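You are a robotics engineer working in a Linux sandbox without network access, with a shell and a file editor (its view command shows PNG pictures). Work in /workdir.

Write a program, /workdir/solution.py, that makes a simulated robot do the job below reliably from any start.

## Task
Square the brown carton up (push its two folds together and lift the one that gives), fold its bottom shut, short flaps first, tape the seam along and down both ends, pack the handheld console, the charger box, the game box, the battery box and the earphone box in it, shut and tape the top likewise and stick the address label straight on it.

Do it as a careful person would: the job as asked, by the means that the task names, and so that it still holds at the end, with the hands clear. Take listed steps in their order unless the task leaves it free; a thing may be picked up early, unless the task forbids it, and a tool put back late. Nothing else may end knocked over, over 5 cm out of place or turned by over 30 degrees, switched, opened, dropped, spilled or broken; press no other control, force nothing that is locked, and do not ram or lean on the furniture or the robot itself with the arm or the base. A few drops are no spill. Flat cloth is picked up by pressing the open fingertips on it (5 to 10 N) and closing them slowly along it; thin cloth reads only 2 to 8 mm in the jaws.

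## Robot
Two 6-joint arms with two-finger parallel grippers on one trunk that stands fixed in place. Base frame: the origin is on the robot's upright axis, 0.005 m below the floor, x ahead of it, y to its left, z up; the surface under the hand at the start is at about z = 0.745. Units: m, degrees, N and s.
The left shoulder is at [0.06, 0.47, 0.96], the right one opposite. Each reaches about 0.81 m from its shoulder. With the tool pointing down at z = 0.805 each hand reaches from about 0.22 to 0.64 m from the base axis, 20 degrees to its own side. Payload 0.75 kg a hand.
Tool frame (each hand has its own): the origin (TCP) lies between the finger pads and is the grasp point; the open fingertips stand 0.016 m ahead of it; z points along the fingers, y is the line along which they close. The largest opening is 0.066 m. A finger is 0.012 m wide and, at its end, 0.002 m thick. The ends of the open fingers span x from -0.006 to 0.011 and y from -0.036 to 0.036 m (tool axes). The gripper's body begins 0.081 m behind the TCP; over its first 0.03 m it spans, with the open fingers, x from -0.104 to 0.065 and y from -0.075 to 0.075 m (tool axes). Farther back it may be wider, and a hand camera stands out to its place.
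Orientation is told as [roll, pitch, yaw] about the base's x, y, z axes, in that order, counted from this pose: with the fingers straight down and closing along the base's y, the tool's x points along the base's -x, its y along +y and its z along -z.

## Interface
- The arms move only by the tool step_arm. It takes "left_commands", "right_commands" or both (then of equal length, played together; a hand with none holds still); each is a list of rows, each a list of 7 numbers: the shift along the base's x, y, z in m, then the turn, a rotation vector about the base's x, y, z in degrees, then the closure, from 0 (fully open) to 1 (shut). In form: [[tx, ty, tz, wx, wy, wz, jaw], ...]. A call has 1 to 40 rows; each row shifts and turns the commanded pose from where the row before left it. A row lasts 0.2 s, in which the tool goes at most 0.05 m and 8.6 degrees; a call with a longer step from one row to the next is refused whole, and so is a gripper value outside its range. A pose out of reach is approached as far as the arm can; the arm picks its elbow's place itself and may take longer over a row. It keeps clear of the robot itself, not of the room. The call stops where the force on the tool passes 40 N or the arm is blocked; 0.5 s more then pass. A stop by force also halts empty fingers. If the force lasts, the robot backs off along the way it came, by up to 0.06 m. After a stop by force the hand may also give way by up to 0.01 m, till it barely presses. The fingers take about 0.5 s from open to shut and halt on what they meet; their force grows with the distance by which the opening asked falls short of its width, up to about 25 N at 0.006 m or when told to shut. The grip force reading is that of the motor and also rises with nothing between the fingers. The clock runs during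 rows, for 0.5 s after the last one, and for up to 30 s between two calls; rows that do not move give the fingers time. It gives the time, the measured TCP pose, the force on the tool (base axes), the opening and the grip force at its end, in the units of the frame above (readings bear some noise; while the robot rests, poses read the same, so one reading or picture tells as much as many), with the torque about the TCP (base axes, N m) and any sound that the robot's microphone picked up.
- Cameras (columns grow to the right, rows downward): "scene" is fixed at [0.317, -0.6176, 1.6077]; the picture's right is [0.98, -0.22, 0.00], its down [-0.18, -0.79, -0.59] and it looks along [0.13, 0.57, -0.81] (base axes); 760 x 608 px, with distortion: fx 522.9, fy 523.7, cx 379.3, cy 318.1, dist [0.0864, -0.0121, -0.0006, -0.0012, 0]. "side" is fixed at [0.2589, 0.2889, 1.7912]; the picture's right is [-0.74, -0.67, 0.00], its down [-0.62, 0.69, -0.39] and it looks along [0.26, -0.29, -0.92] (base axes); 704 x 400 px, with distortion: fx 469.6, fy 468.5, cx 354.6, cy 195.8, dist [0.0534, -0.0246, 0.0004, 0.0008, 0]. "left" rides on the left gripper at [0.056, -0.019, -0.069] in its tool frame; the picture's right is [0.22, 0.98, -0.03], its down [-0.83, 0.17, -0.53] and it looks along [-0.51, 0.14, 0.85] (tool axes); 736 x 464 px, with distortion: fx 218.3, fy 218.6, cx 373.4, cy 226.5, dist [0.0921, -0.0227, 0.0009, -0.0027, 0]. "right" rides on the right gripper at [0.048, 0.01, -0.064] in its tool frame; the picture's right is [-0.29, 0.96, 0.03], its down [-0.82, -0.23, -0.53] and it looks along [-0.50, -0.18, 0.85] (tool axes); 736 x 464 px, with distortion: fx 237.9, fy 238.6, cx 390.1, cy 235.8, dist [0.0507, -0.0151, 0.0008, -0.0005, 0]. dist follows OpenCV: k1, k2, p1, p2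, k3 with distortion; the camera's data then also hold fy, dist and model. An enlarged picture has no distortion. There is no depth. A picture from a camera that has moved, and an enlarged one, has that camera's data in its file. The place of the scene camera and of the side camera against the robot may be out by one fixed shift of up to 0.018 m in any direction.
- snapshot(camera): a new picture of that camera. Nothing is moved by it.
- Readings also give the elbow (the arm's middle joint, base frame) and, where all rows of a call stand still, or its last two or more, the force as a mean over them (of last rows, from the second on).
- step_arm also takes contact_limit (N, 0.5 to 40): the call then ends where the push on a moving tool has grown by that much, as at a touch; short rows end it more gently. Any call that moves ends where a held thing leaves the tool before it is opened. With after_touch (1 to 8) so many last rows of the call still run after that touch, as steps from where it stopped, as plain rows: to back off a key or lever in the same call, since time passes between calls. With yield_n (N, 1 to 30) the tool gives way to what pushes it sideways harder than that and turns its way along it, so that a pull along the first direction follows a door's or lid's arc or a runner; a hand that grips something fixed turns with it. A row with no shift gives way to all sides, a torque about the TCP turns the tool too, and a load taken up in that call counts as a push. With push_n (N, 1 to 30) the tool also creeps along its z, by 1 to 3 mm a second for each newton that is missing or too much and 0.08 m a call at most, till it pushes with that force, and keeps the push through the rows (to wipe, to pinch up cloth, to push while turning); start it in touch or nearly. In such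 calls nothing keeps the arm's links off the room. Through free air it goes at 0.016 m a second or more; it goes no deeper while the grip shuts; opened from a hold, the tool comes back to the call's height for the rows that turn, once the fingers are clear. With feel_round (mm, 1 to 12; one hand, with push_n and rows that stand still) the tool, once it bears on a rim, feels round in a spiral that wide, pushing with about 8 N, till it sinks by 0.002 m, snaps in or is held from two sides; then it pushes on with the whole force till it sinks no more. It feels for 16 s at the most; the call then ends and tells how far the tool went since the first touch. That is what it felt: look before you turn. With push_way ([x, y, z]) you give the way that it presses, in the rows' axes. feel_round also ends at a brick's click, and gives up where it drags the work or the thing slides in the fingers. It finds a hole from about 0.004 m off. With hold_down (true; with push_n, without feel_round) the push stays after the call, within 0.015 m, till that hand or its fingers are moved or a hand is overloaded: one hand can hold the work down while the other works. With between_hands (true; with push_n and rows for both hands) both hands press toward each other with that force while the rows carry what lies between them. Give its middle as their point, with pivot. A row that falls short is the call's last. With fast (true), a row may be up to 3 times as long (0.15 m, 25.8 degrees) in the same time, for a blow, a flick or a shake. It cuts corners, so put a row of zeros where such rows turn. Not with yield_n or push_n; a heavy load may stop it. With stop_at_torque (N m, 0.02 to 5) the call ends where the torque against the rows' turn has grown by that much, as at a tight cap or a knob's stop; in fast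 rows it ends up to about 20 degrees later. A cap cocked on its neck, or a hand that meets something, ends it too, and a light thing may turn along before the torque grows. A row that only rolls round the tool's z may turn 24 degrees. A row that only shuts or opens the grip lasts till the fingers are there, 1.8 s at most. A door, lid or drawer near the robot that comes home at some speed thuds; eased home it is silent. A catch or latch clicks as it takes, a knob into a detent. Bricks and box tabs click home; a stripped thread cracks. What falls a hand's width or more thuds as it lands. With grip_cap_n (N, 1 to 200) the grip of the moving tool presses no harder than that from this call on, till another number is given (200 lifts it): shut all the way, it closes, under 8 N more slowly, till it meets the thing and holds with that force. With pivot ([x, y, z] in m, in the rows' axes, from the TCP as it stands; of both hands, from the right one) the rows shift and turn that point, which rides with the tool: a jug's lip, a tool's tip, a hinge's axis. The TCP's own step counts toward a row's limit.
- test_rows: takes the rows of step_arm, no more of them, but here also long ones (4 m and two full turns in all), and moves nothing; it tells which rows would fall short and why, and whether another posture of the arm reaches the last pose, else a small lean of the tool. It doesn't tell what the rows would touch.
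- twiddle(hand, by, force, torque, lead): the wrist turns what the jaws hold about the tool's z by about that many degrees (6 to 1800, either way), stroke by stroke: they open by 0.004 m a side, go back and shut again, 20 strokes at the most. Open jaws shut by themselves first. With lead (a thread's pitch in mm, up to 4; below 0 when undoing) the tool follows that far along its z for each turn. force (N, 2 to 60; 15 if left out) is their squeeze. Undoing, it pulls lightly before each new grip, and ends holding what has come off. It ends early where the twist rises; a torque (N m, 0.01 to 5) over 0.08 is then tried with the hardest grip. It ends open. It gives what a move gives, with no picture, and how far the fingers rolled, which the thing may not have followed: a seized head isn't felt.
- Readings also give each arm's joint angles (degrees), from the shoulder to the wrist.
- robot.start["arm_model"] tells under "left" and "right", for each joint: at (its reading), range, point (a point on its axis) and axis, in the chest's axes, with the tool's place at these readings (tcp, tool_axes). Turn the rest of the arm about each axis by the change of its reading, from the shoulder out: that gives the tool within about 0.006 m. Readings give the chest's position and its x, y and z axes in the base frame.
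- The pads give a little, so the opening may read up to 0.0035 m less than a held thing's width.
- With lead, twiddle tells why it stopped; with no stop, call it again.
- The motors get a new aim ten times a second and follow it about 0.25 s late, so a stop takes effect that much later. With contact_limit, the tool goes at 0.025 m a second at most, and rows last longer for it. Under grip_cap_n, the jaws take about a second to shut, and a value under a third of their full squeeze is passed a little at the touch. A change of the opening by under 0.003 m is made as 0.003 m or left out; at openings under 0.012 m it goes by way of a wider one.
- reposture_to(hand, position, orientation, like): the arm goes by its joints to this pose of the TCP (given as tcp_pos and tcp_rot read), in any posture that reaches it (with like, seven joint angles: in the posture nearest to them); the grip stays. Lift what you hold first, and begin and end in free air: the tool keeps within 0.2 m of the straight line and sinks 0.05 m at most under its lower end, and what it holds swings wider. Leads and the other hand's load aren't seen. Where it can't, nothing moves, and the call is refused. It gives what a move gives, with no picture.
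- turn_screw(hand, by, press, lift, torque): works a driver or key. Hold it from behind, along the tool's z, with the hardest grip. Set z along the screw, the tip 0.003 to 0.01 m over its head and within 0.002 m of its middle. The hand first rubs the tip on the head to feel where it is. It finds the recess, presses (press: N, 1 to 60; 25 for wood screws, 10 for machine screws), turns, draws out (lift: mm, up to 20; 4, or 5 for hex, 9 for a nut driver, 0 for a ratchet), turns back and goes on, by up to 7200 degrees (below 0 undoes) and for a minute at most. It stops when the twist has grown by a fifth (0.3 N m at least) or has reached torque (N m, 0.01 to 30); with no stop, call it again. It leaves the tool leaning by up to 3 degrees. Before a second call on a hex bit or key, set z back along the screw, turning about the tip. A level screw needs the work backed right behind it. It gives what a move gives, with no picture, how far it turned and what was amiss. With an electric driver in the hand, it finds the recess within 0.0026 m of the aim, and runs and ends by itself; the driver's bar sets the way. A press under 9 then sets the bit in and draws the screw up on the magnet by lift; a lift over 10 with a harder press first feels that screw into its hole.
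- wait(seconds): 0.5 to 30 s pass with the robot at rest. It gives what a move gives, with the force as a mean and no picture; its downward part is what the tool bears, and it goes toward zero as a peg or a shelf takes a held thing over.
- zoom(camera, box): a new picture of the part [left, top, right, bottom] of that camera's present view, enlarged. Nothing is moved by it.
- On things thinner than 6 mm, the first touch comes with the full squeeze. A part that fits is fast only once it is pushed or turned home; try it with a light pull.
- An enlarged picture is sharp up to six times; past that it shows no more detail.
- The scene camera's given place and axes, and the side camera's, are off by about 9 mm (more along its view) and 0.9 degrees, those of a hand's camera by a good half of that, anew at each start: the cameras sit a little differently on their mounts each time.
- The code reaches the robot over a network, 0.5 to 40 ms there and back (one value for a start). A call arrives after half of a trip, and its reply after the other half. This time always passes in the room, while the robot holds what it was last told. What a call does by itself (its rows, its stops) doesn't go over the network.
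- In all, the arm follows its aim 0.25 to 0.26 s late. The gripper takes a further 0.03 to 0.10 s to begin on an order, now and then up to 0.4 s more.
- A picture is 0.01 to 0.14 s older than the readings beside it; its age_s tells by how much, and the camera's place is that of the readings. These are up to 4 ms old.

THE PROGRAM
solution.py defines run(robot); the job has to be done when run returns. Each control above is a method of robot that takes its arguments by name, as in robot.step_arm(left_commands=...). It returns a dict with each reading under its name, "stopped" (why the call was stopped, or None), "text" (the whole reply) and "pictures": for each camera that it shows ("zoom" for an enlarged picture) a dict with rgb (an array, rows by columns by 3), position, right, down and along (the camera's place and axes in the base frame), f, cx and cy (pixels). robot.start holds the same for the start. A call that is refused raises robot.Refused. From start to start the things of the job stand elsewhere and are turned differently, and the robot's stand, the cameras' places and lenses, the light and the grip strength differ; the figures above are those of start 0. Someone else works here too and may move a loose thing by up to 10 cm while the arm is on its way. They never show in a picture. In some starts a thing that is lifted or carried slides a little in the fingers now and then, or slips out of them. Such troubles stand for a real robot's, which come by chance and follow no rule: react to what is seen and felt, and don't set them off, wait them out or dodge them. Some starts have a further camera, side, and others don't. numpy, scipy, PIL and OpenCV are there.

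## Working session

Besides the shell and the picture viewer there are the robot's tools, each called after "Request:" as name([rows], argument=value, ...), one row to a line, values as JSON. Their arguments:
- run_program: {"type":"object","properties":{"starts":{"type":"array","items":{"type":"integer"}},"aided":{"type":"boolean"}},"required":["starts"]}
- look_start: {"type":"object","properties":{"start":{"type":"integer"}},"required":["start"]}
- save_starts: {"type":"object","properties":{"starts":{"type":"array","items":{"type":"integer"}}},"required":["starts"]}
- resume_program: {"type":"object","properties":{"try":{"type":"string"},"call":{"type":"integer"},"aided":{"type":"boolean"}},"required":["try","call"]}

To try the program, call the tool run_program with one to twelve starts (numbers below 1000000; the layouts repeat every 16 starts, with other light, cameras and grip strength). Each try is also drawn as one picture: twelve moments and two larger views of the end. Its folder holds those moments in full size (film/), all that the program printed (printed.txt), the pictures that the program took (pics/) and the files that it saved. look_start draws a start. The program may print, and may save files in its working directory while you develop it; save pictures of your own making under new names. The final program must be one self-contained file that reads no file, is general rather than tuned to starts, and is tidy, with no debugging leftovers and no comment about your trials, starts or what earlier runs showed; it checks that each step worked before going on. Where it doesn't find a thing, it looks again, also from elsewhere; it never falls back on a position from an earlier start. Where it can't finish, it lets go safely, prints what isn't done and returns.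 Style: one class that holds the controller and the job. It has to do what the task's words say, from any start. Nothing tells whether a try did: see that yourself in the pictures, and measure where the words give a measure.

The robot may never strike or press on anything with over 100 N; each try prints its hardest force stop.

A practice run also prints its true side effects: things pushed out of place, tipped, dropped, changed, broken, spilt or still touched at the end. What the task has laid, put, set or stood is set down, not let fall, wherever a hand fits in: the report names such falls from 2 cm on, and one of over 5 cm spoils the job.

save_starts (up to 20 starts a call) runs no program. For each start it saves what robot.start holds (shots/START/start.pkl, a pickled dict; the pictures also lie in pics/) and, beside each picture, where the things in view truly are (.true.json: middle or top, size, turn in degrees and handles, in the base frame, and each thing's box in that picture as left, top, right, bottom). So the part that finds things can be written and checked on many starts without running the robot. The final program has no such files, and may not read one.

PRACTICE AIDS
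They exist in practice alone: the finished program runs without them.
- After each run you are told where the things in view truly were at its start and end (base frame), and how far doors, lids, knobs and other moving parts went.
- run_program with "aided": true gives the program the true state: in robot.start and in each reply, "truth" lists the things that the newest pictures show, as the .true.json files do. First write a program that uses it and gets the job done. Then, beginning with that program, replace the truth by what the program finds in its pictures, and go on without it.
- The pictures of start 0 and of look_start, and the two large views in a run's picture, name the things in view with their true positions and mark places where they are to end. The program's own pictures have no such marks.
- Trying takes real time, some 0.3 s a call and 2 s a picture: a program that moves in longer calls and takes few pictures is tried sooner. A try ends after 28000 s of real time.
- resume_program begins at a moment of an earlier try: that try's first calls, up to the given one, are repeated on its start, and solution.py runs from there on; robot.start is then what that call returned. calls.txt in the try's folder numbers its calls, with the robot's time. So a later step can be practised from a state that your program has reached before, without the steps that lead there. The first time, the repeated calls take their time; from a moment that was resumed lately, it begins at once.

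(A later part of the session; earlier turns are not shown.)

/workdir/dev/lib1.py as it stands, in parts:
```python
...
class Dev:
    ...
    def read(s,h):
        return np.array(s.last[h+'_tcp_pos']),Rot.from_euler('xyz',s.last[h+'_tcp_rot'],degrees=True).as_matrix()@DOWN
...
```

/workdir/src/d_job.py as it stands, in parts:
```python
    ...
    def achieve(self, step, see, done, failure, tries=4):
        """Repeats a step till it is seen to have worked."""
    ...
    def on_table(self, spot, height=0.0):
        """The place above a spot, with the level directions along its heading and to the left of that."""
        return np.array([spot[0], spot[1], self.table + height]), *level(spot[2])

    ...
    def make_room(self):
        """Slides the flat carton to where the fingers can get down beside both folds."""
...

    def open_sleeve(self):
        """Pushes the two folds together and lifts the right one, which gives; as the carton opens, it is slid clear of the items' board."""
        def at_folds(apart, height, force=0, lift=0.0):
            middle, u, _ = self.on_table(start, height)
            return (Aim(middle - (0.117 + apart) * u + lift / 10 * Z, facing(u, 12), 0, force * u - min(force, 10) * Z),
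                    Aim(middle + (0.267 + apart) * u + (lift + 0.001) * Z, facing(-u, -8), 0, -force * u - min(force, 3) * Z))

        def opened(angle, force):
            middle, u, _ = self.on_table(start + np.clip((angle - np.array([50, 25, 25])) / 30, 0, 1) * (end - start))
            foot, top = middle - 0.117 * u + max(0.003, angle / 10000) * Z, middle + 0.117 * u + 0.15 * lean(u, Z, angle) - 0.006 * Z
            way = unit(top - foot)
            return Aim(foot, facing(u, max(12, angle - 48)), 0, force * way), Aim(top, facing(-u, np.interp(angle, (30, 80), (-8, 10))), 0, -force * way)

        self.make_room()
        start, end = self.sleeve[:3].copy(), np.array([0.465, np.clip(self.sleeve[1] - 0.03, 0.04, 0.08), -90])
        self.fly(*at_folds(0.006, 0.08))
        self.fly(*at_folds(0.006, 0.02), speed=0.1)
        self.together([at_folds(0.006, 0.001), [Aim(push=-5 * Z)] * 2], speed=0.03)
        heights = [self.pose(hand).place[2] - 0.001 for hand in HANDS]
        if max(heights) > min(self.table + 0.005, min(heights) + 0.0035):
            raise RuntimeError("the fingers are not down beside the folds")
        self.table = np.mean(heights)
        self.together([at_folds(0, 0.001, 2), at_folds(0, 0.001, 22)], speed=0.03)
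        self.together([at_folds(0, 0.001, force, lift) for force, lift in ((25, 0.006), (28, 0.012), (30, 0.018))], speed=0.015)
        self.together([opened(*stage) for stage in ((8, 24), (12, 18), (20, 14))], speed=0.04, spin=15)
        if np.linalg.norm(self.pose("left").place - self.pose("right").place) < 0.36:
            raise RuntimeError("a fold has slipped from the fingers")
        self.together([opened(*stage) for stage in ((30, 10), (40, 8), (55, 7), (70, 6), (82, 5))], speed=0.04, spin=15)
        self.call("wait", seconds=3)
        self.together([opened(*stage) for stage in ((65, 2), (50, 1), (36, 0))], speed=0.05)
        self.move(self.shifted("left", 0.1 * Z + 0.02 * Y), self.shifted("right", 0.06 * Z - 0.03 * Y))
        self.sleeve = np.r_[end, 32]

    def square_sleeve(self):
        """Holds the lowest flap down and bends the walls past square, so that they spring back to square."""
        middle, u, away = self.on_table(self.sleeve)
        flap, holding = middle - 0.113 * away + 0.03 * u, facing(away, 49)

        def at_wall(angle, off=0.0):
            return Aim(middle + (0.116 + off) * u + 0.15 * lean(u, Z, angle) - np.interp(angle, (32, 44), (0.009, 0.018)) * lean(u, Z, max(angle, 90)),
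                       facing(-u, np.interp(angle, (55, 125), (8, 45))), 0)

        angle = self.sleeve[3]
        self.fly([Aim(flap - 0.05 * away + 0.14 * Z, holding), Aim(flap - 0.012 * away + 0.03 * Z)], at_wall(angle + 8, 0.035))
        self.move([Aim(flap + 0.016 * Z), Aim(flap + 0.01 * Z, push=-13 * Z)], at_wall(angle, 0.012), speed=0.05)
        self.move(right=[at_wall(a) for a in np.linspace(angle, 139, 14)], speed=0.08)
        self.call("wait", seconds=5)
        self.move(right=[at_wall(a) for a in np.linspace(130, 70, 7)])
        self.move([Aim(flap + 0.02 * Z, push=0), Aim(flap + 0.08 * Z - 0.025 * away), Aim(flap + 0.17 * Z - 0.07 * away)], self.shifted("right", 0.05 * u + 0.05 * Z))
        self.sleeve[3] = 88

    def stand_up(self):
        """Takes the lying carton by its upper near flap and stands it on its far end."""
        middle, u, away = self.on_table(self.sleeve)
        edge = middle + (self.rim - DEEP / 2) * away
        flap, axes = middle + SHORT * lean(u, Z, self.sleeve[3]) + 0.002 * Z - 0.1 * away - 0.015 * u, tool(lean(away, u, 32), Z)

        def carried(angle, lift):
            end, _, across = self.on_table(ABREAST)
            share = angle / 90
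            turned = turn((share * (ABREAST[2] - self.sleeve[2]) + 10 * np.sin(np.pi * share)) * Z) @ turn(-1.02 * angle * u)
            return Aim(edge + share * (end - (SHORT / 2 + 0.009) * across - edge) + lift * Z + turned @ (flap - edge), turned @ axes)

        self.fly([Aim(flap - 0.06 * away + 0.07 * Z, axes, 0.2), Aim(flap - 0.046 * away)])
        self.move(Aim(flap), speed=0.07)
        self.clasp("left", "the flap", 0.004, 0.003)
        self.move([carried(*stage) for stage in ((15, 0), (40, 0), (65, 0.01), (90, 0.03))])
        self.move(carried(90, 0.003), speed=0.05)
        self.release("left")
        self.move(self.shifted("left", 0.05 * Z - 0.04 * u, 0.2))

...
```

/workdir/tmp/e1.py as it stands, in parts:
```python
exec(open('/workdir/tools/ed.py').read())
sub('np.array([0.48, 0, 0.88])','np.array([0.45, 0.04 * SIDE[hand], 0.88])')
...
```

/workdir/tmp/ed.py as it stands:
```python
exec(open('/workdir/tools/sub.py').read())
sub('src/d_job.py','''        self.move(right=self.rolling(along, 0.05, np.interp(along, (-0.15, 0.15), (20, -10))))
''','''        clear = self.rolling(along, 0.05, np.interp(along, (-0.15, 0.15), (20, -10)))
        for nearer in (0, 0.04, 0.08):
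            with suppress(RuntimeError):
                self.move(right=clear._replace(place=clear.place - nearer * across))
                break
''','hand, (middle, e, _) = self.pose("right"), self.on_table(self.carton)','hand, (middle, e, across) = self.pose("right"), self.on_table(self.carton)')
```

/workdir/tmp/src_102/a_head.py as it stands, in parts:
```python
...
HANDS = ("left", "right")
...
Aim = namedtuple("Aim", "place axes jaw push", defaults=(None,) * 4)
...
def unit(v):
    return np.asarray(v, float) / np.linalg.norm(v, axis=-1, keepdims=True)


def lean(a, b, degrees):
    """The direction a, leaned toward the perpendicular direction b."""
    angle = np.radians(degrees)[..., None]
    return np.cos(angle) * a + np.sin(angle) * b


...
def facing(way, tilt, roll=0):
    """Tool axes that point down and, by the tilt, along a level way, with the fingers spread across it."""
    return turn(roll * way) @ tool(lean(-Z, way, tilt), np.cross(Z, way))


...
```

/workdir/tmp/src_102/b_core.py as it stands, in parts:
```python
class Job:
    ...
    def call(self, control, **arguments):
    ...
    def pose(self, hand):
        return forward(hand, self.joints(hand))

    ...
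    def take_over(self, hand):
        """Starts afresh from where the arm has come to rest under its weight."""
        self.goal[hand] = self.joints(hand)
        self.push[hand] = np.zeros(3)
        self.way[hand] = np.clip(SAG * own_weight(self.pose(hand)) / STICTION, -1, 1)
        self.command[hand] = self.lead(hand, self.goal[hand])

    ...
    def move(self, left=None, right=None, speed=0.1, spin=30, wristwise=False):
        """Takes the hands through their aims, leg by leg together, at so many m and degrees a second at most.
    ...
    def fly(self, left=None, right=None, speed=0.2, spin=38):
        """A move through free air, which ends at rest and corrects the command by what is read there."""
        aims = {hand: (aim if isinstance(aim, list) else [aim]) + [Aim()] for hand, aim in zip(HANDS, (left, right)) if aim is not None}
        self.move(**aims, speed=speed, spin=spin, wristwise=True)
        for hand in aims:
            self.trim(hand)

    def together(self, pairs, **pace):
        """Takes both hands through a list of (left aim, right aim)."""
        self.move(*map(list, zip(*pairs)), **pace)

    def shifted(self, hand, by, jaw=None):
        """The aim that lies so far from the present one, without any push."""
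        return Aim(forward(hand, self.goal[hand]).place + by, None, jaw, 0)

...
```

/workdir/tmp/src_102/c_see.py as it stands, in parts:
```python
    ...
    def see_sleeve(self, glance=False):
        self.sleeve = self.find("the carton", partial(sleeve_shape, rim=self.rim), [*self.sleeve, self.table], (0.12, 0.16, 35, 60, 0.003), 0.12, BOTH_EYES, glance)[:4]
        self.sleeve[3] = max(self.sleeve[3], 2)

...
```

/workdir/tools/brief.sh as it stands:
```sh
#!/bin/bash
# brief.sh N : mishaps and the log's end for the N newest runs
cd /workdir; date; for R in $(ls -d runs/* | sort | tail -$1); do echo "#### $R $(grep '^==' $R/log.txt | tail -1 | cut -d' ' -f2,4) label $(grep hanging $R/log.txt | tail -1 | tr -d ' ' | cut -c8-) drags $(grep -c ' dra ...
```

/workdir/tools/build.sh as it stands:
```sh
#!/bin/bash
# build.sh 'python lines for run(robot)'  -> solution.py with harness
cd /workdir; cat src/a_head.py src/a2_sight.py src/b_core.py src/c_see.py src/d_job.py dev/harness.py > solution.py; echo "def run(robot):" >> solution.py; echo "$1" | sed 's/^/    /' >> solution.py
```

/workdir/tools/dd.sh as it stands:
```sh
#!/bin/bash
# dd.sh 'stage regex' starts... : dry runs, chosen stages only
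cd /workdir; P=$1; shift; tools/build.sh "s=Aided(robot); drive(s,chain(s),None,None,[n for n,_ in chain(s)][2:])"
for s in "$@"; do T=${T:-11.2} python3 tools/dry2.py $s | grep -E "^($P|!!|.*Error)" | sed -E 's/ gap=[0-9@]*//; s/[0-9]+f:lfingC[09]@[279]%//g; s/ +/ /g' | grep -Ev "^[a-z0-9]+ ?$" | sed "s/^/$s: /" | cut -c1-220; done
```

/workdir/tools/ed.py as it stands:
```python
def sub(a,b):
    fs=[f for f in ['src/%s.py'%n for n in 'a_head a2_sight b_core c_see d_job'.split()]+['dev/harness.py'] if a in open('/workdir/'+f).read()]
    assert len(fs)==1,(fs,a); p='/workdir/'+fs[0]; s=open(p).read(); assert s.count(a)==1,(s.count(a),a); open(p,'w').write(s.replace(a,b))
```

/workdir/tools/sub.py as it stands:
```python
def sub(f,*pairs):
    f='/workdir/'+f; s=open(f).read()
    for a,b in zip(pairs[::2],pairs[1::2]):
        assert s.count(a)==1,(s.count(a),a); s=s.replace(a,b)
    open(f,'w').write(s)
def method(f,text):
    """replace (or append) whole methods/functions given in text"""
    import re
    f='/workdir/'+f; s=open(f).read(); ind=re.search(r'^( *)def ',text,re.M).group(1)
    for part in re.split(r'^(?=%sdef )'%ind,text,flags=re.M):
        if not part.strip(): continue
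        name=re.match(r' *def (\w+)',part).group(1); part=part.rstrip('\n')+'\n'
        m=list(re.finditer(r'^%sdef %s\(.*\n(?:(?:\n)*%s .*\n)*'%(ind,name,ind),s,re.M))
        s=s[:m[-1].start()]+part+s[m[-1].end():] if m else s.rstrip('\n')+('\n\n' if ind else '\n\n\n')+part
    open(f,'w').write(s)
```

```bash
cd /workdir; tools/brief.sh 6
```

```text
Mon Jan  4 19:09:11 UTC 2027
#### runs/102_start49 end 565 label [4.8,-1.0,-0.5][9,-1,-1][0.55]#85 drags 2 tapes 2
square !! 101 ["left hand out of reach, approached as far as the arm can: row 5 (row 5: the arm would meet the robot's body; short by 0.004 m and 0.0 degrees)"]
square MISHAP 101 the arms were stopped: left hand out of reach, approached as far as the arm can: row 5 (row 5: the arm would meet the robot's body; short by 0.004 m and
#### runs/102_start50 end 571 label [2.1,1.4,0.1][2,-3,0][0.73]#90 drags 3 tapes 2
#### runs/102_start51 square 106 label  drags 0 tapes 0
square !! 107 ["left hand out of reach, approached as far as the arm can: row 23 (row 23: the arm would meet the robot's body; short by 0.04 m and 1.0 degrees)"]
square MISHAP 107 the arms were stopped: left hand out of reach, approached as far as the arm can: row 23 (row 23: the arm would meet the robot's body; short by 0.04 m an
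square !! 123 ["left hand out of reach, approached as far as the arm can: row 24 (row 24: the arm would meet the robot's body; short by 0.036 m and 1.0 degrees)"]
square MISHAP 123 the arms were stopped: left hand out of reach, approached as far as the arm can: row 24 (row 24: the arm would meet the robot's body; short by 0.036 m a
square !! 139 ["left hand out of reach, approached as far as the arm can: row 23 (row 23: the arm would meet the robot's body; short by 0.006 m and 0.0 degrees)"]
square MISHAP 139 the arms were stopped: left hand out of reach, approached as far as the arm can: row 23 (row 23: the arm would meet the robot's body; short by 0.006 m a
square !! 155 ["left hand out of reach, approached as far as the arm can: row 23 (row 23: the arm would meet the robot's body; short by 0.006 m and 0.0 degrees)"]
square MISHAP 155 the arms were stopped: left hand out of reach, approached as far as the arm can: row 23 (row 23: the arm would meet the robot's body; short by 0.006 m a
#### runs/102_start52 end 547 label [0.3,4.4,0.7][-4,3,0][0.69]#84 drags 2 tapes 2
#### runs/102_start53 square 99 label  drags 0 tapes 0
square !! 100 ["left hand out of reach, approached as far as the arm can: row 22 (row 22: the arm would meet the robot's body; short by 0.011 m and 0.0 degrees)"]
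square MISHAP 100 the arms were stopped: left hand out of reach, approached as far as the arm can: row 22 (row 22: the arm would meet the robot's body; short by 0.011 m a
square !! 116 ["left hand out of reach, approached as far as the arm can: row 23 (row 23: the arm would meet the robot's body; short by 0.009 m and 0.0 degrees)"]
square MISHAP 116 the arms were stopped: left hand out of reach, approached as far as the arm can: row 23 (row 23: the arm would meet the robot's body; short by 0.009 m a
square !! 132 ["left hand out of reach, approached as far as the arm can: row 23 (row 23: the arm would meet the robot's body; short by 0.012 m and 0.0 degrees)"]
square MISHAP 132 the arms were stopped: left hand out of reach, approached as far as the arm can: row 23 (row 23: the arm would meet the robot's body; short by 0.012 m a
square !! 148 ["left hand out of reach, approached as far as the arm can: row 23 (row 23: the arm would meet the robot's body; short by 0.011 m and 0.0 degrees)"]
square MISHAP 148 the arms were stopped: left hand out of reach, approached as far as the arm can: row 23 (row 23: the arm would meet the robot's body; short by 0.011 m a
#### runs/102_start55 end 588 label [2.6,0.9,-0.1][-4,1,0][0.59]#88 drags 2 tapes 2
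square !! 108 ["left hand out of reach, approached as far as the arm can: row 6 (row 6: the arm would meet the robot's body; short by 0.003 m and 0.0 degrees)", 'the left
square MISHAP 108 the arms were stopped: left hand out of reach, approached as far as the arm can: row 6 (row 6: the arm would meet the robot's body; short by 0.003 m and
square !! 111 ['the left wrist leant on something, up to 12 N']
square !! 112 ['the left wrist leant on something, up to 12 N']
```

```bash
cd /workdir; for s in 53 51 49 55; do awk '/^== open/,/^== square/' runs/102_start$s/log.txt | sed 's/q3 [0-9]*//g; s/w6[56].[05]\/0//g; s/backW=[0-9]* leftW=[0-9]*//; s/  */ /g' | tail -7 | sed -n '1,3p;6p' | cut -c1-170; done; echo; for R in runs/09[57]_* runs/087*; do awk '/^== open/,/^== square/' $R/log.txt | grep -E '^  (room|sleeve)' | tail -2 | sed 's/err.*//' | tr '\n' ' '; echo; done
```

```text
 90 l [400, 186, 747] err [6, -1, 1] F [3, 14, -2] w65.8/0 r [370, -186, 787] err [1, 0, 0] F [-1, -15, 1] rightW=19 C[390, 73, 747] -93/1
 91 l [469, 156, 753] err [4, -2, 2] F [1, 5, -2] w65.8/0 r [463, -99, 886] err [-2, -2, 1] F [2, -4, 1] w65.8/0 rightW=83 C[466, 43, 752] -90/3
 93 l [395, 175, 746] err [4, -2, 0] F [0, 1, -1] r [375, -179, 825] err [-1, 0, 1] F [0, 0, -1] w65.8/0 rightW=35 C[389, 61, 746] -92/0
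 sleeve t742.4 [388, 63, -92, 32] err [-1, 2, 0, -2] [0.24] #11
 97 l [424, 215, 751] err [-1, -1, 0] F [6, 11, -2] r [356, -147, 796] err [1, 5, 3] F [-2, -11, 1] rightW=19 C[398, 103, 752] -100/0
 98 l [465, 187, 755] err [0, -1, 0] F [0, 2, -2] r [462, -63, 895] err [-3, 4, 6] F [2, -1, 7] rightW=82 C[458, 73, 755] -90/2
 100 l [414, 206, 752] err [-2, -1, 1] F [0, -1, -1] r [374, -145, 829] err [-1, 1, 0] F [0, 0, 0] rightW=32 C[397, 91, 751] -96/0
 sleeve t747.3 [403, 95, -96, 32] err [6, 4, 0, -1] [0.16] #12
 90 l [452, 214, 740] err [2, -2, 2] F [1, 11, -3] w65.9/0 r [424, -152, 783] err [0, 6, 2] F [0, -11, 0] w65.9/0 rightW=19
 91 l [466, 185, 745] err [1, -1, 2] F [0, 2, -2] w65.9/0 r [462, -66, 881] err [-3, 3, 3] F [3, 1, 4] w65.7/0 rightW=83
 93 l [449, 206, 740] err [2, 1, 2] F [-1, 0, -1] w65.9/0 r [430, -150, 816] err [-1, 0, -1] F [0, 0, -1] w65.9/0 rightW=35
 sleeve t734.9 [450, 90, -92, 33] err [-4, 3, 0, -1] [0.21] #11
 97 l [473, 193, 746] err [0, -4, 2] F [10, 9, -3] w65.7/0 r [379, -163, 790] err [2, 3, 3] F [-3, -11, 0] w65.9/0 rightW=20 C[436, 84, 743] -104/1
 98 l [465, 168, 751] err [0, -2, 2] F [1, 3, -1] w65.9/0 r [464, -84, 887] err [-1, 1, 3] F [1, -2, 3] w65.9/0 rightW=83 C[456, 55, 747] -90/3
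 100 l [462, 187, 744] err [-1, 0, -1] F [0, -1, -1] w65.7/0 r [406, -163, 826] err [2, 0, 3] F [0, 0, -1] w65.9/0 rightW=34 C[440, 71, 742] -98/0
 sleeve t741.2 [447, 75, -98, 31] err [7, 4, 0, -3] [0.25] #12

  room [399, 72, -82]   sleeve t742.6 [463, 49, -89, 32]  
  room [457, 136, -90]   sleeve t735.6 [465, 83, -90, 34]  
  room [440, 116, -106]   sleeve t734.1 [465, 84, -89, 32]  
  room [464, 116, -96]   sleeve t735.3 [467, 87, -90, 33]  
  room [463, 126, -103]   sleeve t742.1 [466, 87, -89, 32]  
  room [406, 100, -104]   sleeve t747.2 [463, 76, -90, 32]  
  room [459, 136, -90]   sleeve t735.2 [465, 85, -89, 33]  
  room [464, 123, -95]   sleeve t735.5 [469, 86, -89, 33]  
  room [460, 127, -102]   sleeve t741.6 [467, 86, -90, 32]  
  room [441, 96, -94]   sleeve t734.8 [467, 73, -89, 33]  
  room [489, 89, -103]   sleeve t746.5 [466, 66, -90, 31]  
  room [382, 73, -93]   sleeve t744.6 [465, 50, -90, 32]  
  room [383, 152, -106]   sleeve t741.6 [466, 87, -90, 32]  
  room [467, 129, -93]   sleeve t739.8 [465, 87, -89, 32]  
  room [457, 111, -90]   sleeve t744.9 [464, 85, -89, 32]  
  room [471, 158, -95]   sleeve t737.4 [468, 85, -89, 32]  
  room [441, 84, -105]   sleeve t741.1 [466, 58, -90, 32]  
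```

```bash
cd /workdir; grep -h '^  lies' runs/09[57]*/log.txt runs/102*/log.txt runs/08[79]*/log.txt | sed 's/err.*//; s/  lies //' | tr -d ' ' | tr '\n' ' '; echo; for R in runs/09[57]_* runs/102*; do awk '/^== square/,/^== stand/' $R/log.txt | grep -E '^  (sleeve)' | tail -1 | sed 's/err.*//; s/.*\[/[/' | tr -d ' ' | tr '\n' ' '; done; cat > tmp/e.py <<'EOF'
exec(open('/workdir/tools/ed.py').read())
t=open('/workdir/src/d_job.py').read()
a=t.index('    def open_sleeve(self):'); b=t.index('    def square_sleeve(self):')
new='''    def open_sleeve(self):
        """Pushes the two folds together and lifts the right one, which gives."""
        def beside(apart, height, force=0, lift=0.0):
            middle, u, _ = self.on_table(self.sleeve, height)
            return (Aim(middle - (0.117 + apart) * u + lift / 10 * Z, facing(u, 12), 0, force * u - min(force, 10) * Z),
                    Aim(middle + (0.267 + apart) * u + (lift + 0.001) * Z, facing(-u, -8), 0, -force * u - min(force, 3) * Z))

        self.make_room()
        self.fly(*beside(0.006, 0.08))
        self.fly(*beside(0.006, 0.02), speed=0.1)
        self.together([beside(0.006, 0.001), [Aim(push=-5 * Z)] * 2], speed=0.03)
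        heights = [self.pose(hand).place[2] - 0.001 for hand in HANDS]
        if max(heights) > min(self.table + 0.005, min(heights) + 0.0035):
            raise RuntimeError("the fingers are not down beside the folds")
        self.table = np.mean(heights)
        self.together([beside(0, 0.001, 2), beside(0, 0.001, 22)], speed=0.03)
        self.together([beside(0, 0.001, force, lift) for force, lift in ((25, 0.006), (28, 0.012), (30, 0.018))], speed=0.015)
        self.together([self.at_folds(self.sleeve, *stage) for stage in ((8, 24), (12, 18), (20, 14))], speed=0.04, spin=15)
        if np.linalg.norm(self.pose("left").place - self.pose("right").place) < 0.36:
            raise RuntimeError("a fold has slipped from the fingers")
        self.raise_sleeve()

    def at_folds(self, spot, angle, force=0, apart=0.0):
        """The aims of the hands at the lower left and the upper right fold of the opened carton."""
        middle, u, _ = self.on_table(spot)
        foot = middle - (0.117 + apart) * u + max(0.003, angle / 10000) * Z
        top = middle + (0.117 + apart) * u + 0.15 * lean(u, Z, angle) - 0.006 * Z
        way = unit(top - foot)
        return Aim(foot, facing(u, max(12, angle - 48)), 0, force * way), Aim(top, facing(-u, np.interp(angle, (30, 80), (-8, 10))), 0, -force * way)

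    def raise_sleeve(self):
        """Raises the walls between both hands and slides the carton, first sideways and then ahead, to where both reach it best."""
        start, rest = self.sleeve[:3], max(self.sleeve[3], 30)
        end = np.array([0.465, np.clip(start[1] - 0.03, 0.04, 0.08), -90])
        self.together([self.at_folds(start + np.clip(2 * share - X, 0, 1) * (end - start), max(angle, rest), force)
                       for angle, force, share in ((30, 10, 0), (40, 8, 0.25), (55, 7, 0.6), (70, 6, 0.9), (82, 5, 1))], speed=0.04, spin=15)
        self.call("wait", seconds=3)
        self.together([self.at_folds(end, max(angle, rest), force) for angle, force in ((65, 2), (50, 1), (36, 0))], speed=0.05)
        self.move(self.shifted("left", 0.1 * Z + 0.02 * Y), self.shifted("right", 0.06 * Z - 0.03 * Y))
        self.sleeve = np.r_[end, rest]

    def centre_sleeve(self, slack=1.0):
        """Sees that the opened carton lies clear of the robot's bench and within both hands' reach."""
        def slide():
            self.fly(*[[aim._replace(place=aim.place + 0.08 * Z), aim] for aim in self.at_folds(self.sleeve, self.sleeve[3], 0, 0.012)], speed=0.12)
            self.raise_sleeve()

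        def there():
            return np.all(np.abs(self.sleeve[:3] - (0.478, 0.06, -90)) / slack < (0.026, 0.05, 7))

        self.achieve(slide, self.see_sleeve, there, "the carton does not slide into place")

'''
t=t[:a]+new+t[b:]; open('/workdir/src/d_job.py','w').write(t)
sub('''so that they spring back to square."""
        middle''','''so that they spring back to square."""
        self.centre_sleeve()
        middle''')
sub('''and stands it on its far end."""
        middle''','''and stands it on its far end."""
        self.centre_sleeve(1.5)
        middle''')
EOF
python3 tmp/e.py; tools/dd.sh 'open|square' 5 3; tail -3 runs/102_start53/log.txt | cut -c1-150; tail -2 runs/102_start53/calls.txt | cut -c1-100
```

```text
[469,57,-89,90] [468,53,-89,90] [467,57,-91,90] [468,57,-89,89] [468,57,-89,89] [465,55,-89,92] [464,54,-89,90] [467,55,-89,91] [468,55,-89,89] [465,54,-90,91] [466,56,-89,91] [467,53,-89,92] [467,55,-91,90] [469,53,-89,91] [468,55,-90,90] [468,53,-90,92] [466,54,-90,90] [467,55,-90,89] [464,54,-89,91] [469,55,-89,90] [467,60,-91,88] [464,52,-90,91] [469,58,-89,89] 
[466,53,-87,89] [468,89,-87,89] [468,88,-87,89] [470,93,-88,88] [471,93,-87,90] [467,78,-89,89] [468,89,-87,89] [472,92,-87,88] [472,94,-87,89] [468,77,-87,89] [468,71,-87,89] [470,52,-89,90] [467,93,-93,90] [487,88,-94,90] [403,95,-96,31] [465,106,-88,91] [388,63,-93,32] [464,82,-100,89] 5: open 10f:lfingI1@75% lz=46@15
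5: square 20f:lfingC8@91% lz=1@20
3: open lz=46@15 rq3=51@15
3: square 20f:lfingC8@91% lz=5@20
RuntimeError: the arms were stopped: left hand out of reach, approached as far as the arm can: row 23 (row 23: the arm would meet the robot's body; sh

   163 l [313, 227, 1057] err [-1, 2, -1] F [1, -1, 0] w65.5/0 q3 92 r [314, -175, 1038] err [0, 1, 0] F [0, 0, 0] w65.8/0 q3 76 backW=146 leftW=33 ri
162 216.5 s zoom
163 216.5 s zoom
```

```bash
cd /workdir; cat > tmp/pre.py <<'EOF'
for h in HANDS: s.take_over(h)
s.verbose = True; s.see_sleeve(); s.square_sleeve(); s.see_sleeve()
s.fly(*[[aim._replace(place=aim.place + 0.08 * Z), aim] for aim in s.at_folds(s.sleeve, s.sleeve[3], 0, 0.012)], speed=0.12)
e_ = np.array([.40, .04, -100])
s.together([s.at_folds(s.sleeve, 88, 7), s.at_folds(e_, 88, 7), s.at_folds(e_, 88, 0)], speed=.04, spin=15); s.move(s.shifted("left", 0.1 * Z + 0.02 * Y), s.shifted("right", 0.06 * Z - 0.03 * Y)); s.see_sleeve()
EOF
tools/build.sh "s=Aided(robot,'102_start53/square'); exec(open('/workdir/tmp/pre.py').read(), globals(), dict(s=s)); drive(s,chain(s),'stand','short1',[n for n,_ in chain(s)])"
```

```text
(no output)
```

Request:
resume_program(try="102_start53", call=163, aided=true)

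```text
start 53: the program ran to its end; ended at 373 s after 78 calls; force stops 0; side effects: none; picture: runs/103_start53/film.png
truly, at the start (base frame, m): brown carton middle [0.47, 0.054, 0.746], turned -92.0 degrees; handheld console middle [0.485, 0.475, 0.762], turned 163.0 degrees; brown carton inside top [0.425, 0.055, 0.823], turned -92.0 degrees; charger box middle [0.451, 0.376, 0.769], turned 103.0 degrees; game box middle [0.564, 0.378, 0.761], turned 110.0 degrees; battery box middle [0.482, 0.258, 0.762], turned -174.0 degrees; earphone box middle [0.587, 0.277, 0.765], turned -155.0 degrees; address label middle [0.418, -0.393, 0.828], turned -88.0 degrees; brown carton back bottom flap middle [0.377, -0.093, 0.755], turned to 0.0 degrees (shut 90.0, open 0.0); black job board middle [0.542, 0.367, 0.748], turned -172.0 degrees; brown carton front bottom flap middle [0.381, 0.057, 0.746], turned to 0.0 degrees (shut 90.0, open 0.0); brown carton right bottom flap middle [0.379, -0.128, 0.749], turned to -0.0 degrees (shut 90.0, open 0.0); brown carton left bottom flap middle [0.386, 0.092, 0.753], turned to 0.0 degrees (shut 90.0, open 0.0); brown carton back wall middle [0.465, -0.096, 0.755], turned to 178.0 degrees (shut 90.0, open 0.0); brown carton right wall middle [0.464, -0.131, 0.749], turned to 2.0 degrees (shut 90.0, open 0.0); brown carton left wall middle [0.471, 0.089, 0.753], turned to 2.0 degrees (shut 90.0, open 0.0)
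truly, at the end (base frame, m): brown carton middle [0.351, 0.062, 0.871], turned -88.0 degrees; handheld console middle [0.485, 0.475, 0.762], turned 163.0 degrees; brown carton inside top [0.428, 0.065, 0.916], turned -88.0 degrees; charger box middle [0.451, 0.376, 0.769], turned 103.0 degrees; game box middle [0.564, 0.378, 0.761], turned 110.0 degrees; battery box middle [0.482, 0.258, 0.762], turned -174.0 degrees; earphone box middle [0.587, 0.277, 0.765], turned -155.0 degrees; address label middle [0.418, -0.393, 0.828], turned -88.0 degrees; brown carton front bottom flap middle [0.351, 0.062, 0.96], turned to -0.7 degrees (shut 90.0, open 0.0); brown carton left bottom flap middle [0.424, 0.135, 0.921], turned to 85.1 degrees (shut 90.0, open 0.0); brown carton right bottom flap middle [0.432, -0.012, 0.921], turned to 84.5 degrees (shut 90.0, open 0.0); brown carton left wall middle [0.424, 0.173, 0.871], turned to 87.6 degrees (shut 90.0, open 0.0); brown carton right wall middle [0.432, -0.05, 0.871], turned to 87.6 degrees (shut 90.0, open 0.0); brown carton back bottom flap middle [0.505, 0.061, 0.96], turned to -1.0 degrees (shut 90.0, open 0.0); brown carton left top flap middle [0.424, 0.173, 0.786], turned to 0.0 degrees (shut 90.0, open 0.0); brown carton right top flap middle [0.431, -0.05, 0.786], turned to -0.0 degrees (shut 90.0, open 0.0)
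truly, parts that move: brown carton back bottom flap turns from 90 (shut) to 0 (open) degrees: 0 at the start, -2.3 to 1.8 on the way, -1 at the end; brown carton front bottom flap turns from 90 (shut) to 0 (open) degrees: 0 at the start, -0.7 to 0.3 on the way, -0.7 at the end; brown carton right bottom flap turns from 90 (shut) to 0 (open) degrees: -0 at the start, -0 to 140.7 on the way, 84.5 at the end; brown carton left bottom flap turns from 90 (shut) to 0 (open) degrees: 0 at the start, 0 to 141.7 on the way, 85.1 at the end; brown carton back wall turns from 90 (shut) to 0 (open) degrees: 178 at the start, 45 to 178 on the way, 92.4 at the end; brown carton right wall turns from 90 (shut) to 0 (open) degrees: 2 at the start, 2 to 135 on the way, 87.6 at the end; brown carton left wall turns from 90 (shut) to 0 (open) degrees: 2 at the start, 2 to 101.9 on the way, 87.6 at the end; brown carton back top flap turns from 90 (shut) to 0 (open) degrees: 0 at the start, 0 to 0 on the way, 0 at the end
```

```bash
cd /workdir; R=$(ls -d runs/* | sort | tail -1); echo $R; sed 's/q3 [0-9]*//g; s/w6[56].[0-9]\/0//g; s/backW=[0-9]* leftW=[0-9]*//; s/  */ /g' $R/log.txt | cut -c1-170 | head -50
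```

```text
runs/103_start53
 100 l [313, 226, 1062] err [-1, 1, 5] F [6, -5, 2] r [314, -175, 1039] err [0, 1, 0] F [-3, -5, -5] rightW=33 C[389, 61, 746] -92/0
 sleeve t742.4 [388, 63, -93, 32] err [-1, 2, -1, -2] [0.26] #12
 105 l [393, 192, 754] err [-1, 1, 8] F [1, 1, -1] r [379, -194, 818] err [3, -1, 2] F [0, -1, -1] rightW=33 C[389, 61, 746] -92/0
 106 l [464, 153, 760] err [-1, -4, 10] F [0, 2, -1] r [460, -92, 887] err [-5, 6, 2] F [0, -1, 0] rightW=85 C[461, 38, 747] -89/0
 108 l [464, 156, 751] err [-1, -1, 5] F [1, -1, 0] r [465, -197, 830] err [0, 1, 5] F [1, 1, 0] rightW=36 C[464, 46, 746] -89/0
 109 l [461, 177, 850] err [-4, 0, 4] F [1, -1, -1] r [465, -226, 886] err [0, 2, 2] F [1, 1, -1] rightW=36 C[464, 46, 746] -89/0
 110 l [327, 223, 1069] err [0, -1, 7] F [0, 1, -1] r [327, -177, 1045] err [-3, 3, 5] F [1, 2, -1] rightW=36 C[464, 46, 746] -89/0
 sleeve t742.4 [463, 48, -90, 34] err [-1, 2, -1, -2] [0.21] #13
 115 l [339, 14, 774] err [1, -3, 1] F [0, 0, -1] r [466, -214, 828] err [2, 0, 1] F [-4, -2, -1] backW=143 rightW=36 C[464, 46, 746] -89/0
 116 l [349, 18, 753] err [-1, 1, 0] F [1, -2, 10] r [467, -203, 818] err [2, 1, 2] F [3, 2, -1] backW=143 rightW=36 C[464, 46, 746] -89/0
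 117 r [466, 29, 838] err [3, -3, 9] F [-2, -5, 5] backW=45 rightW=135 C[466, 53, 746] -87/0
 119 r [464, -120, 864] err [0, 0, -1] F [-1, 0, -2] backW=90 rightW=89 C[466, 54, 746] -87/0
 120 l [279, 18, 913] err [0, 1, 1] F [0, -1, -1] r [464, -170, 915] err [0, 0, 0] F [2, 1, 0] backW=90 rightW=89 C[466, 54, 746] -87/0
 121 l [329, 231, 1060] err [-3, 1, 0] F [-1, 0, -1] r [330, -166, 1047] err [0, -1, -1] F [1, 0, -1] rightW=89 C[466, 54, 746] -87/0
 sleeve t742.4 [468, 50, -88, 90] err [2, -4, -1, 0] [0.23] #14
 126 l [464, 179, 755] err [1, 0, 3] F [0, -2, 1] r [475, -80, 889] err [2, -1, 3] F [1, 1, 0] rightW=89 C[466, 54, 746] -87/0
 127 l [419, 155, 755] err [-2, -1, 4] F [-1, 0, 1] r [375, -78, 885] err [-3, 3, -1] F [0, 2, -1] rightW=91 C[434, 27, 746] -100/0
 128 l [420, 178, 850] err [-1, 2, -1] F [0, 0, -1] r [380, -109, 946] err [1, 1, -1] F [1, 1, -1] rightW=89 C[434, 27, 746] -100/0
 129 l [332, 231, 1059] err [-1, 0, 0] F [0, 0, -1] r [331, -162, 1048] err [-1, 2, -2] F [2, 1, 0] rightW=89 C[434, 27, 746] -100/0
 sleeve t742.4 [433, 25, -102, 90] err [-1, -2, -2, 1] [0.23] #15
== stand call 133 t 282 cpu 4
 134 l [458, 152, 749] err [-1, 1, -3] F [1, 0, -2] r [405, -100, 888] err [-3, 0, 1] F [0, 1, 0] rightW=89 C[434, 27, 746] -100/0
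 135 l [465, 152, 755] err [0, -5, 4] F [2, -1, -1] r [460, -69, 886] err [-5, 6, 0] F [2, 1, 0] rightW=101 C[439, 27, 746] -96/0
 137 l [467, 156, 752] err [2, -1, 1] F [5, -4, -2] r [466, -74, 886] err [1, 2, 0] F [13, 11, 4] rightW=99 C[439, 27, 746] -96/0
 138 l [465, 177, 851] err [0, 0, 0] F [-1, 0, -1] r [466, -105, 944] err [1, 1, -2] F [1, 1, -1] rightW=89 C[439, 27, 746] -96/0
 139 l [332, 231, 1060] err [0, 2, 0] F [0, -1, 0] r [332, -166, 1048] err [1, 0, -1] F [1, 1, 0] rightW=89 C[439, 27, 746] -96/0
 sleeve t742.4 [438, 22, -97, 91] err [-1, -5, -1, 1] [0.23] #16
 144 l [455, 149, 750] err [2, -2, -2] F [1, -1, -1] r [424, -102, 887] err [0, 1, 1] F [0, 1, -1] rightW=89 C[439, 27, 746] -96/0
 145 l [463, 151, 758] err [-2, -6, 6] F [1, -1, -1] r [461, -69, 883] err [-4, 5, -3] F [2, 1, -1] rightW=101 C[440, 24, 746] -94/0
 147 l [465, 157, 754] err [0, 0, 2] F [4, -2, -2] r [465, -75, 883] err [0, 0, -4] F [6, 4, 0] rightW=99 C[440, 24, 746] -94/0
 148 l [464, 176, 851] err [-1, -1, 0] F [1, -1, -1] r [466, -104, 945] err [1, 1, -1] F [2, 1, -3] rightW=89 C[440, 24, 746] -94/0
 149 l [330, 231, 1060] err [-2, 2, 0] F [1, 0, 0] r [332, -165, 1046] err [1, 0, -2] F [0, 0, -1] rightW=89 C[440, 24, 746] -94/0
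 sleeve t742.4 [441, 19, -95, 91] err [1, -5, -1, 1] [0.24] #17
 154 l [297, 47, 898] err [0, -2, 1] F [0, 0, -1] w52.5/0 rightW=89 C[440, 24, 746] -94/0
 155 l [345, 47, 897] err [3, 2, -1] F [-1, 1, -2] w52.5/0 rightW=89 C[440, 24, 746] -94/0
 156 l [346, 46, 896] err [3, 1, -1] F [2, -2, 0] w2.5/25 backB=1 rightW=89 C[440, 24, 746] -94/0
 clasp the flap [4.0, 2.5]
 157 l [501, 76, 994] err [0, 4, 3] F [4, -2, 1] w2.5/25 backB=-2 rightW=88 C[349, 63, 895] -89/88
 158 l [502, 75, 967] err [0, 2, 2] F [2, 0, 0] w2.5/24 backB=-1 rightW=88 C[348, 62, 872] -89/90
 159 l [502, 75, 965] err [0, 2, 0] F [-3, 3, -3] w13.5/0 backB=-1 rightW=87 C[348, 64, 871] -89/90
 160 l [504, 114, 1017] err [-1, 2, 2] F [1, -1, 0] w52.5/0 backB=-1 rightW=87 C[348, 64, 871] -89/90
 161 l [326, 232, 1058] err [1, 2, 1] F [0, 0, 0] r [323, -161, 1047] err [-1, 0, -1] F [1, 2, 0] backB=-1 leftW=87 rightW=87 C[348, 64, 871] -89/90
 stands [426, 61, -90, -1, -2, 0, -4, 2] err [0, -2, -1, 1, -2, 0, -3, 2] [0.1, 0.19] #18
== short1 call 165 t 336 cpu 9
 166 l [425, 206, 965] err [0, 0, 2] F [0, 0, -1] r [427, -84, 965] err [1, 0, 2] F [0, 1, -1] backB=-1 leftW=87 rightW=87 C[348, 64, 871] -89/90
 167 l [427, 147, 967] err [2, 3, 1] F [-1, 5, 1] r [431, -26, 967] err [5, -5, 1] F [1, -5, 1] backB=-1 backW=92 leftB=31 leftW=87 rightB=31 rightW=87 C[352, 61, 871] -8
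 168 l [423, 157, 970] err [-2, -1, -2] F [1, 0, -1] r [426, -37, 971] err [0, -1, -1] F [1, 1, -1] backB=-1 backW=92 leftB=47 leftW=87 rightB=44 rightW=87 C[352, 61, 871
 169 l [445, 176, 998] err [0, 1, -2] F [0, 0, -2] w0.0/19 r [446, -54, 999] err [0, -1, -1] F [0, 0, 0] w0.0/19 backB=-1 backW=92 leftB=47 leftW=87 rightB=44 rightW=87 C
 170 l [445, 136, 876] err [0, -8, 7] F [1, -6, 8] w0.0/19 r [445, -14, 875] err [-1, 8, 7] F [2, 7, 2] w0.0/19 backB=-1 backW=92 leftB=141 leftW=87 rightB=140 rightW=87 
 172 l [445, 161, 969] err [0, 0, 0] F [0, 1, -1] w0.0/19 r [447, -38, 969] err [1, 1, 0] F [1, 0, 0] w0.0/19 backB=-1 backW=92 leftB=85 leftW=87 rightB=84 rightW=87 C[35
```

```bash
cd /workdir && cat > tmp/e.py <<'EOF'
exec(open('/workdir/tools/ed.py').read())
sub('''        self.centre_sleeve(1.5)
''','')
sub('def centre_sleeve(self, slack=1.0):','def centre_sleeve(self):')
sub('(0.478, 0.06, -90)) / slack <','(0.478, 0.06, -90)) <')
EOF
python3 tmp/e.py; tools/dd.sh nothing
```

```text
(no output)
```

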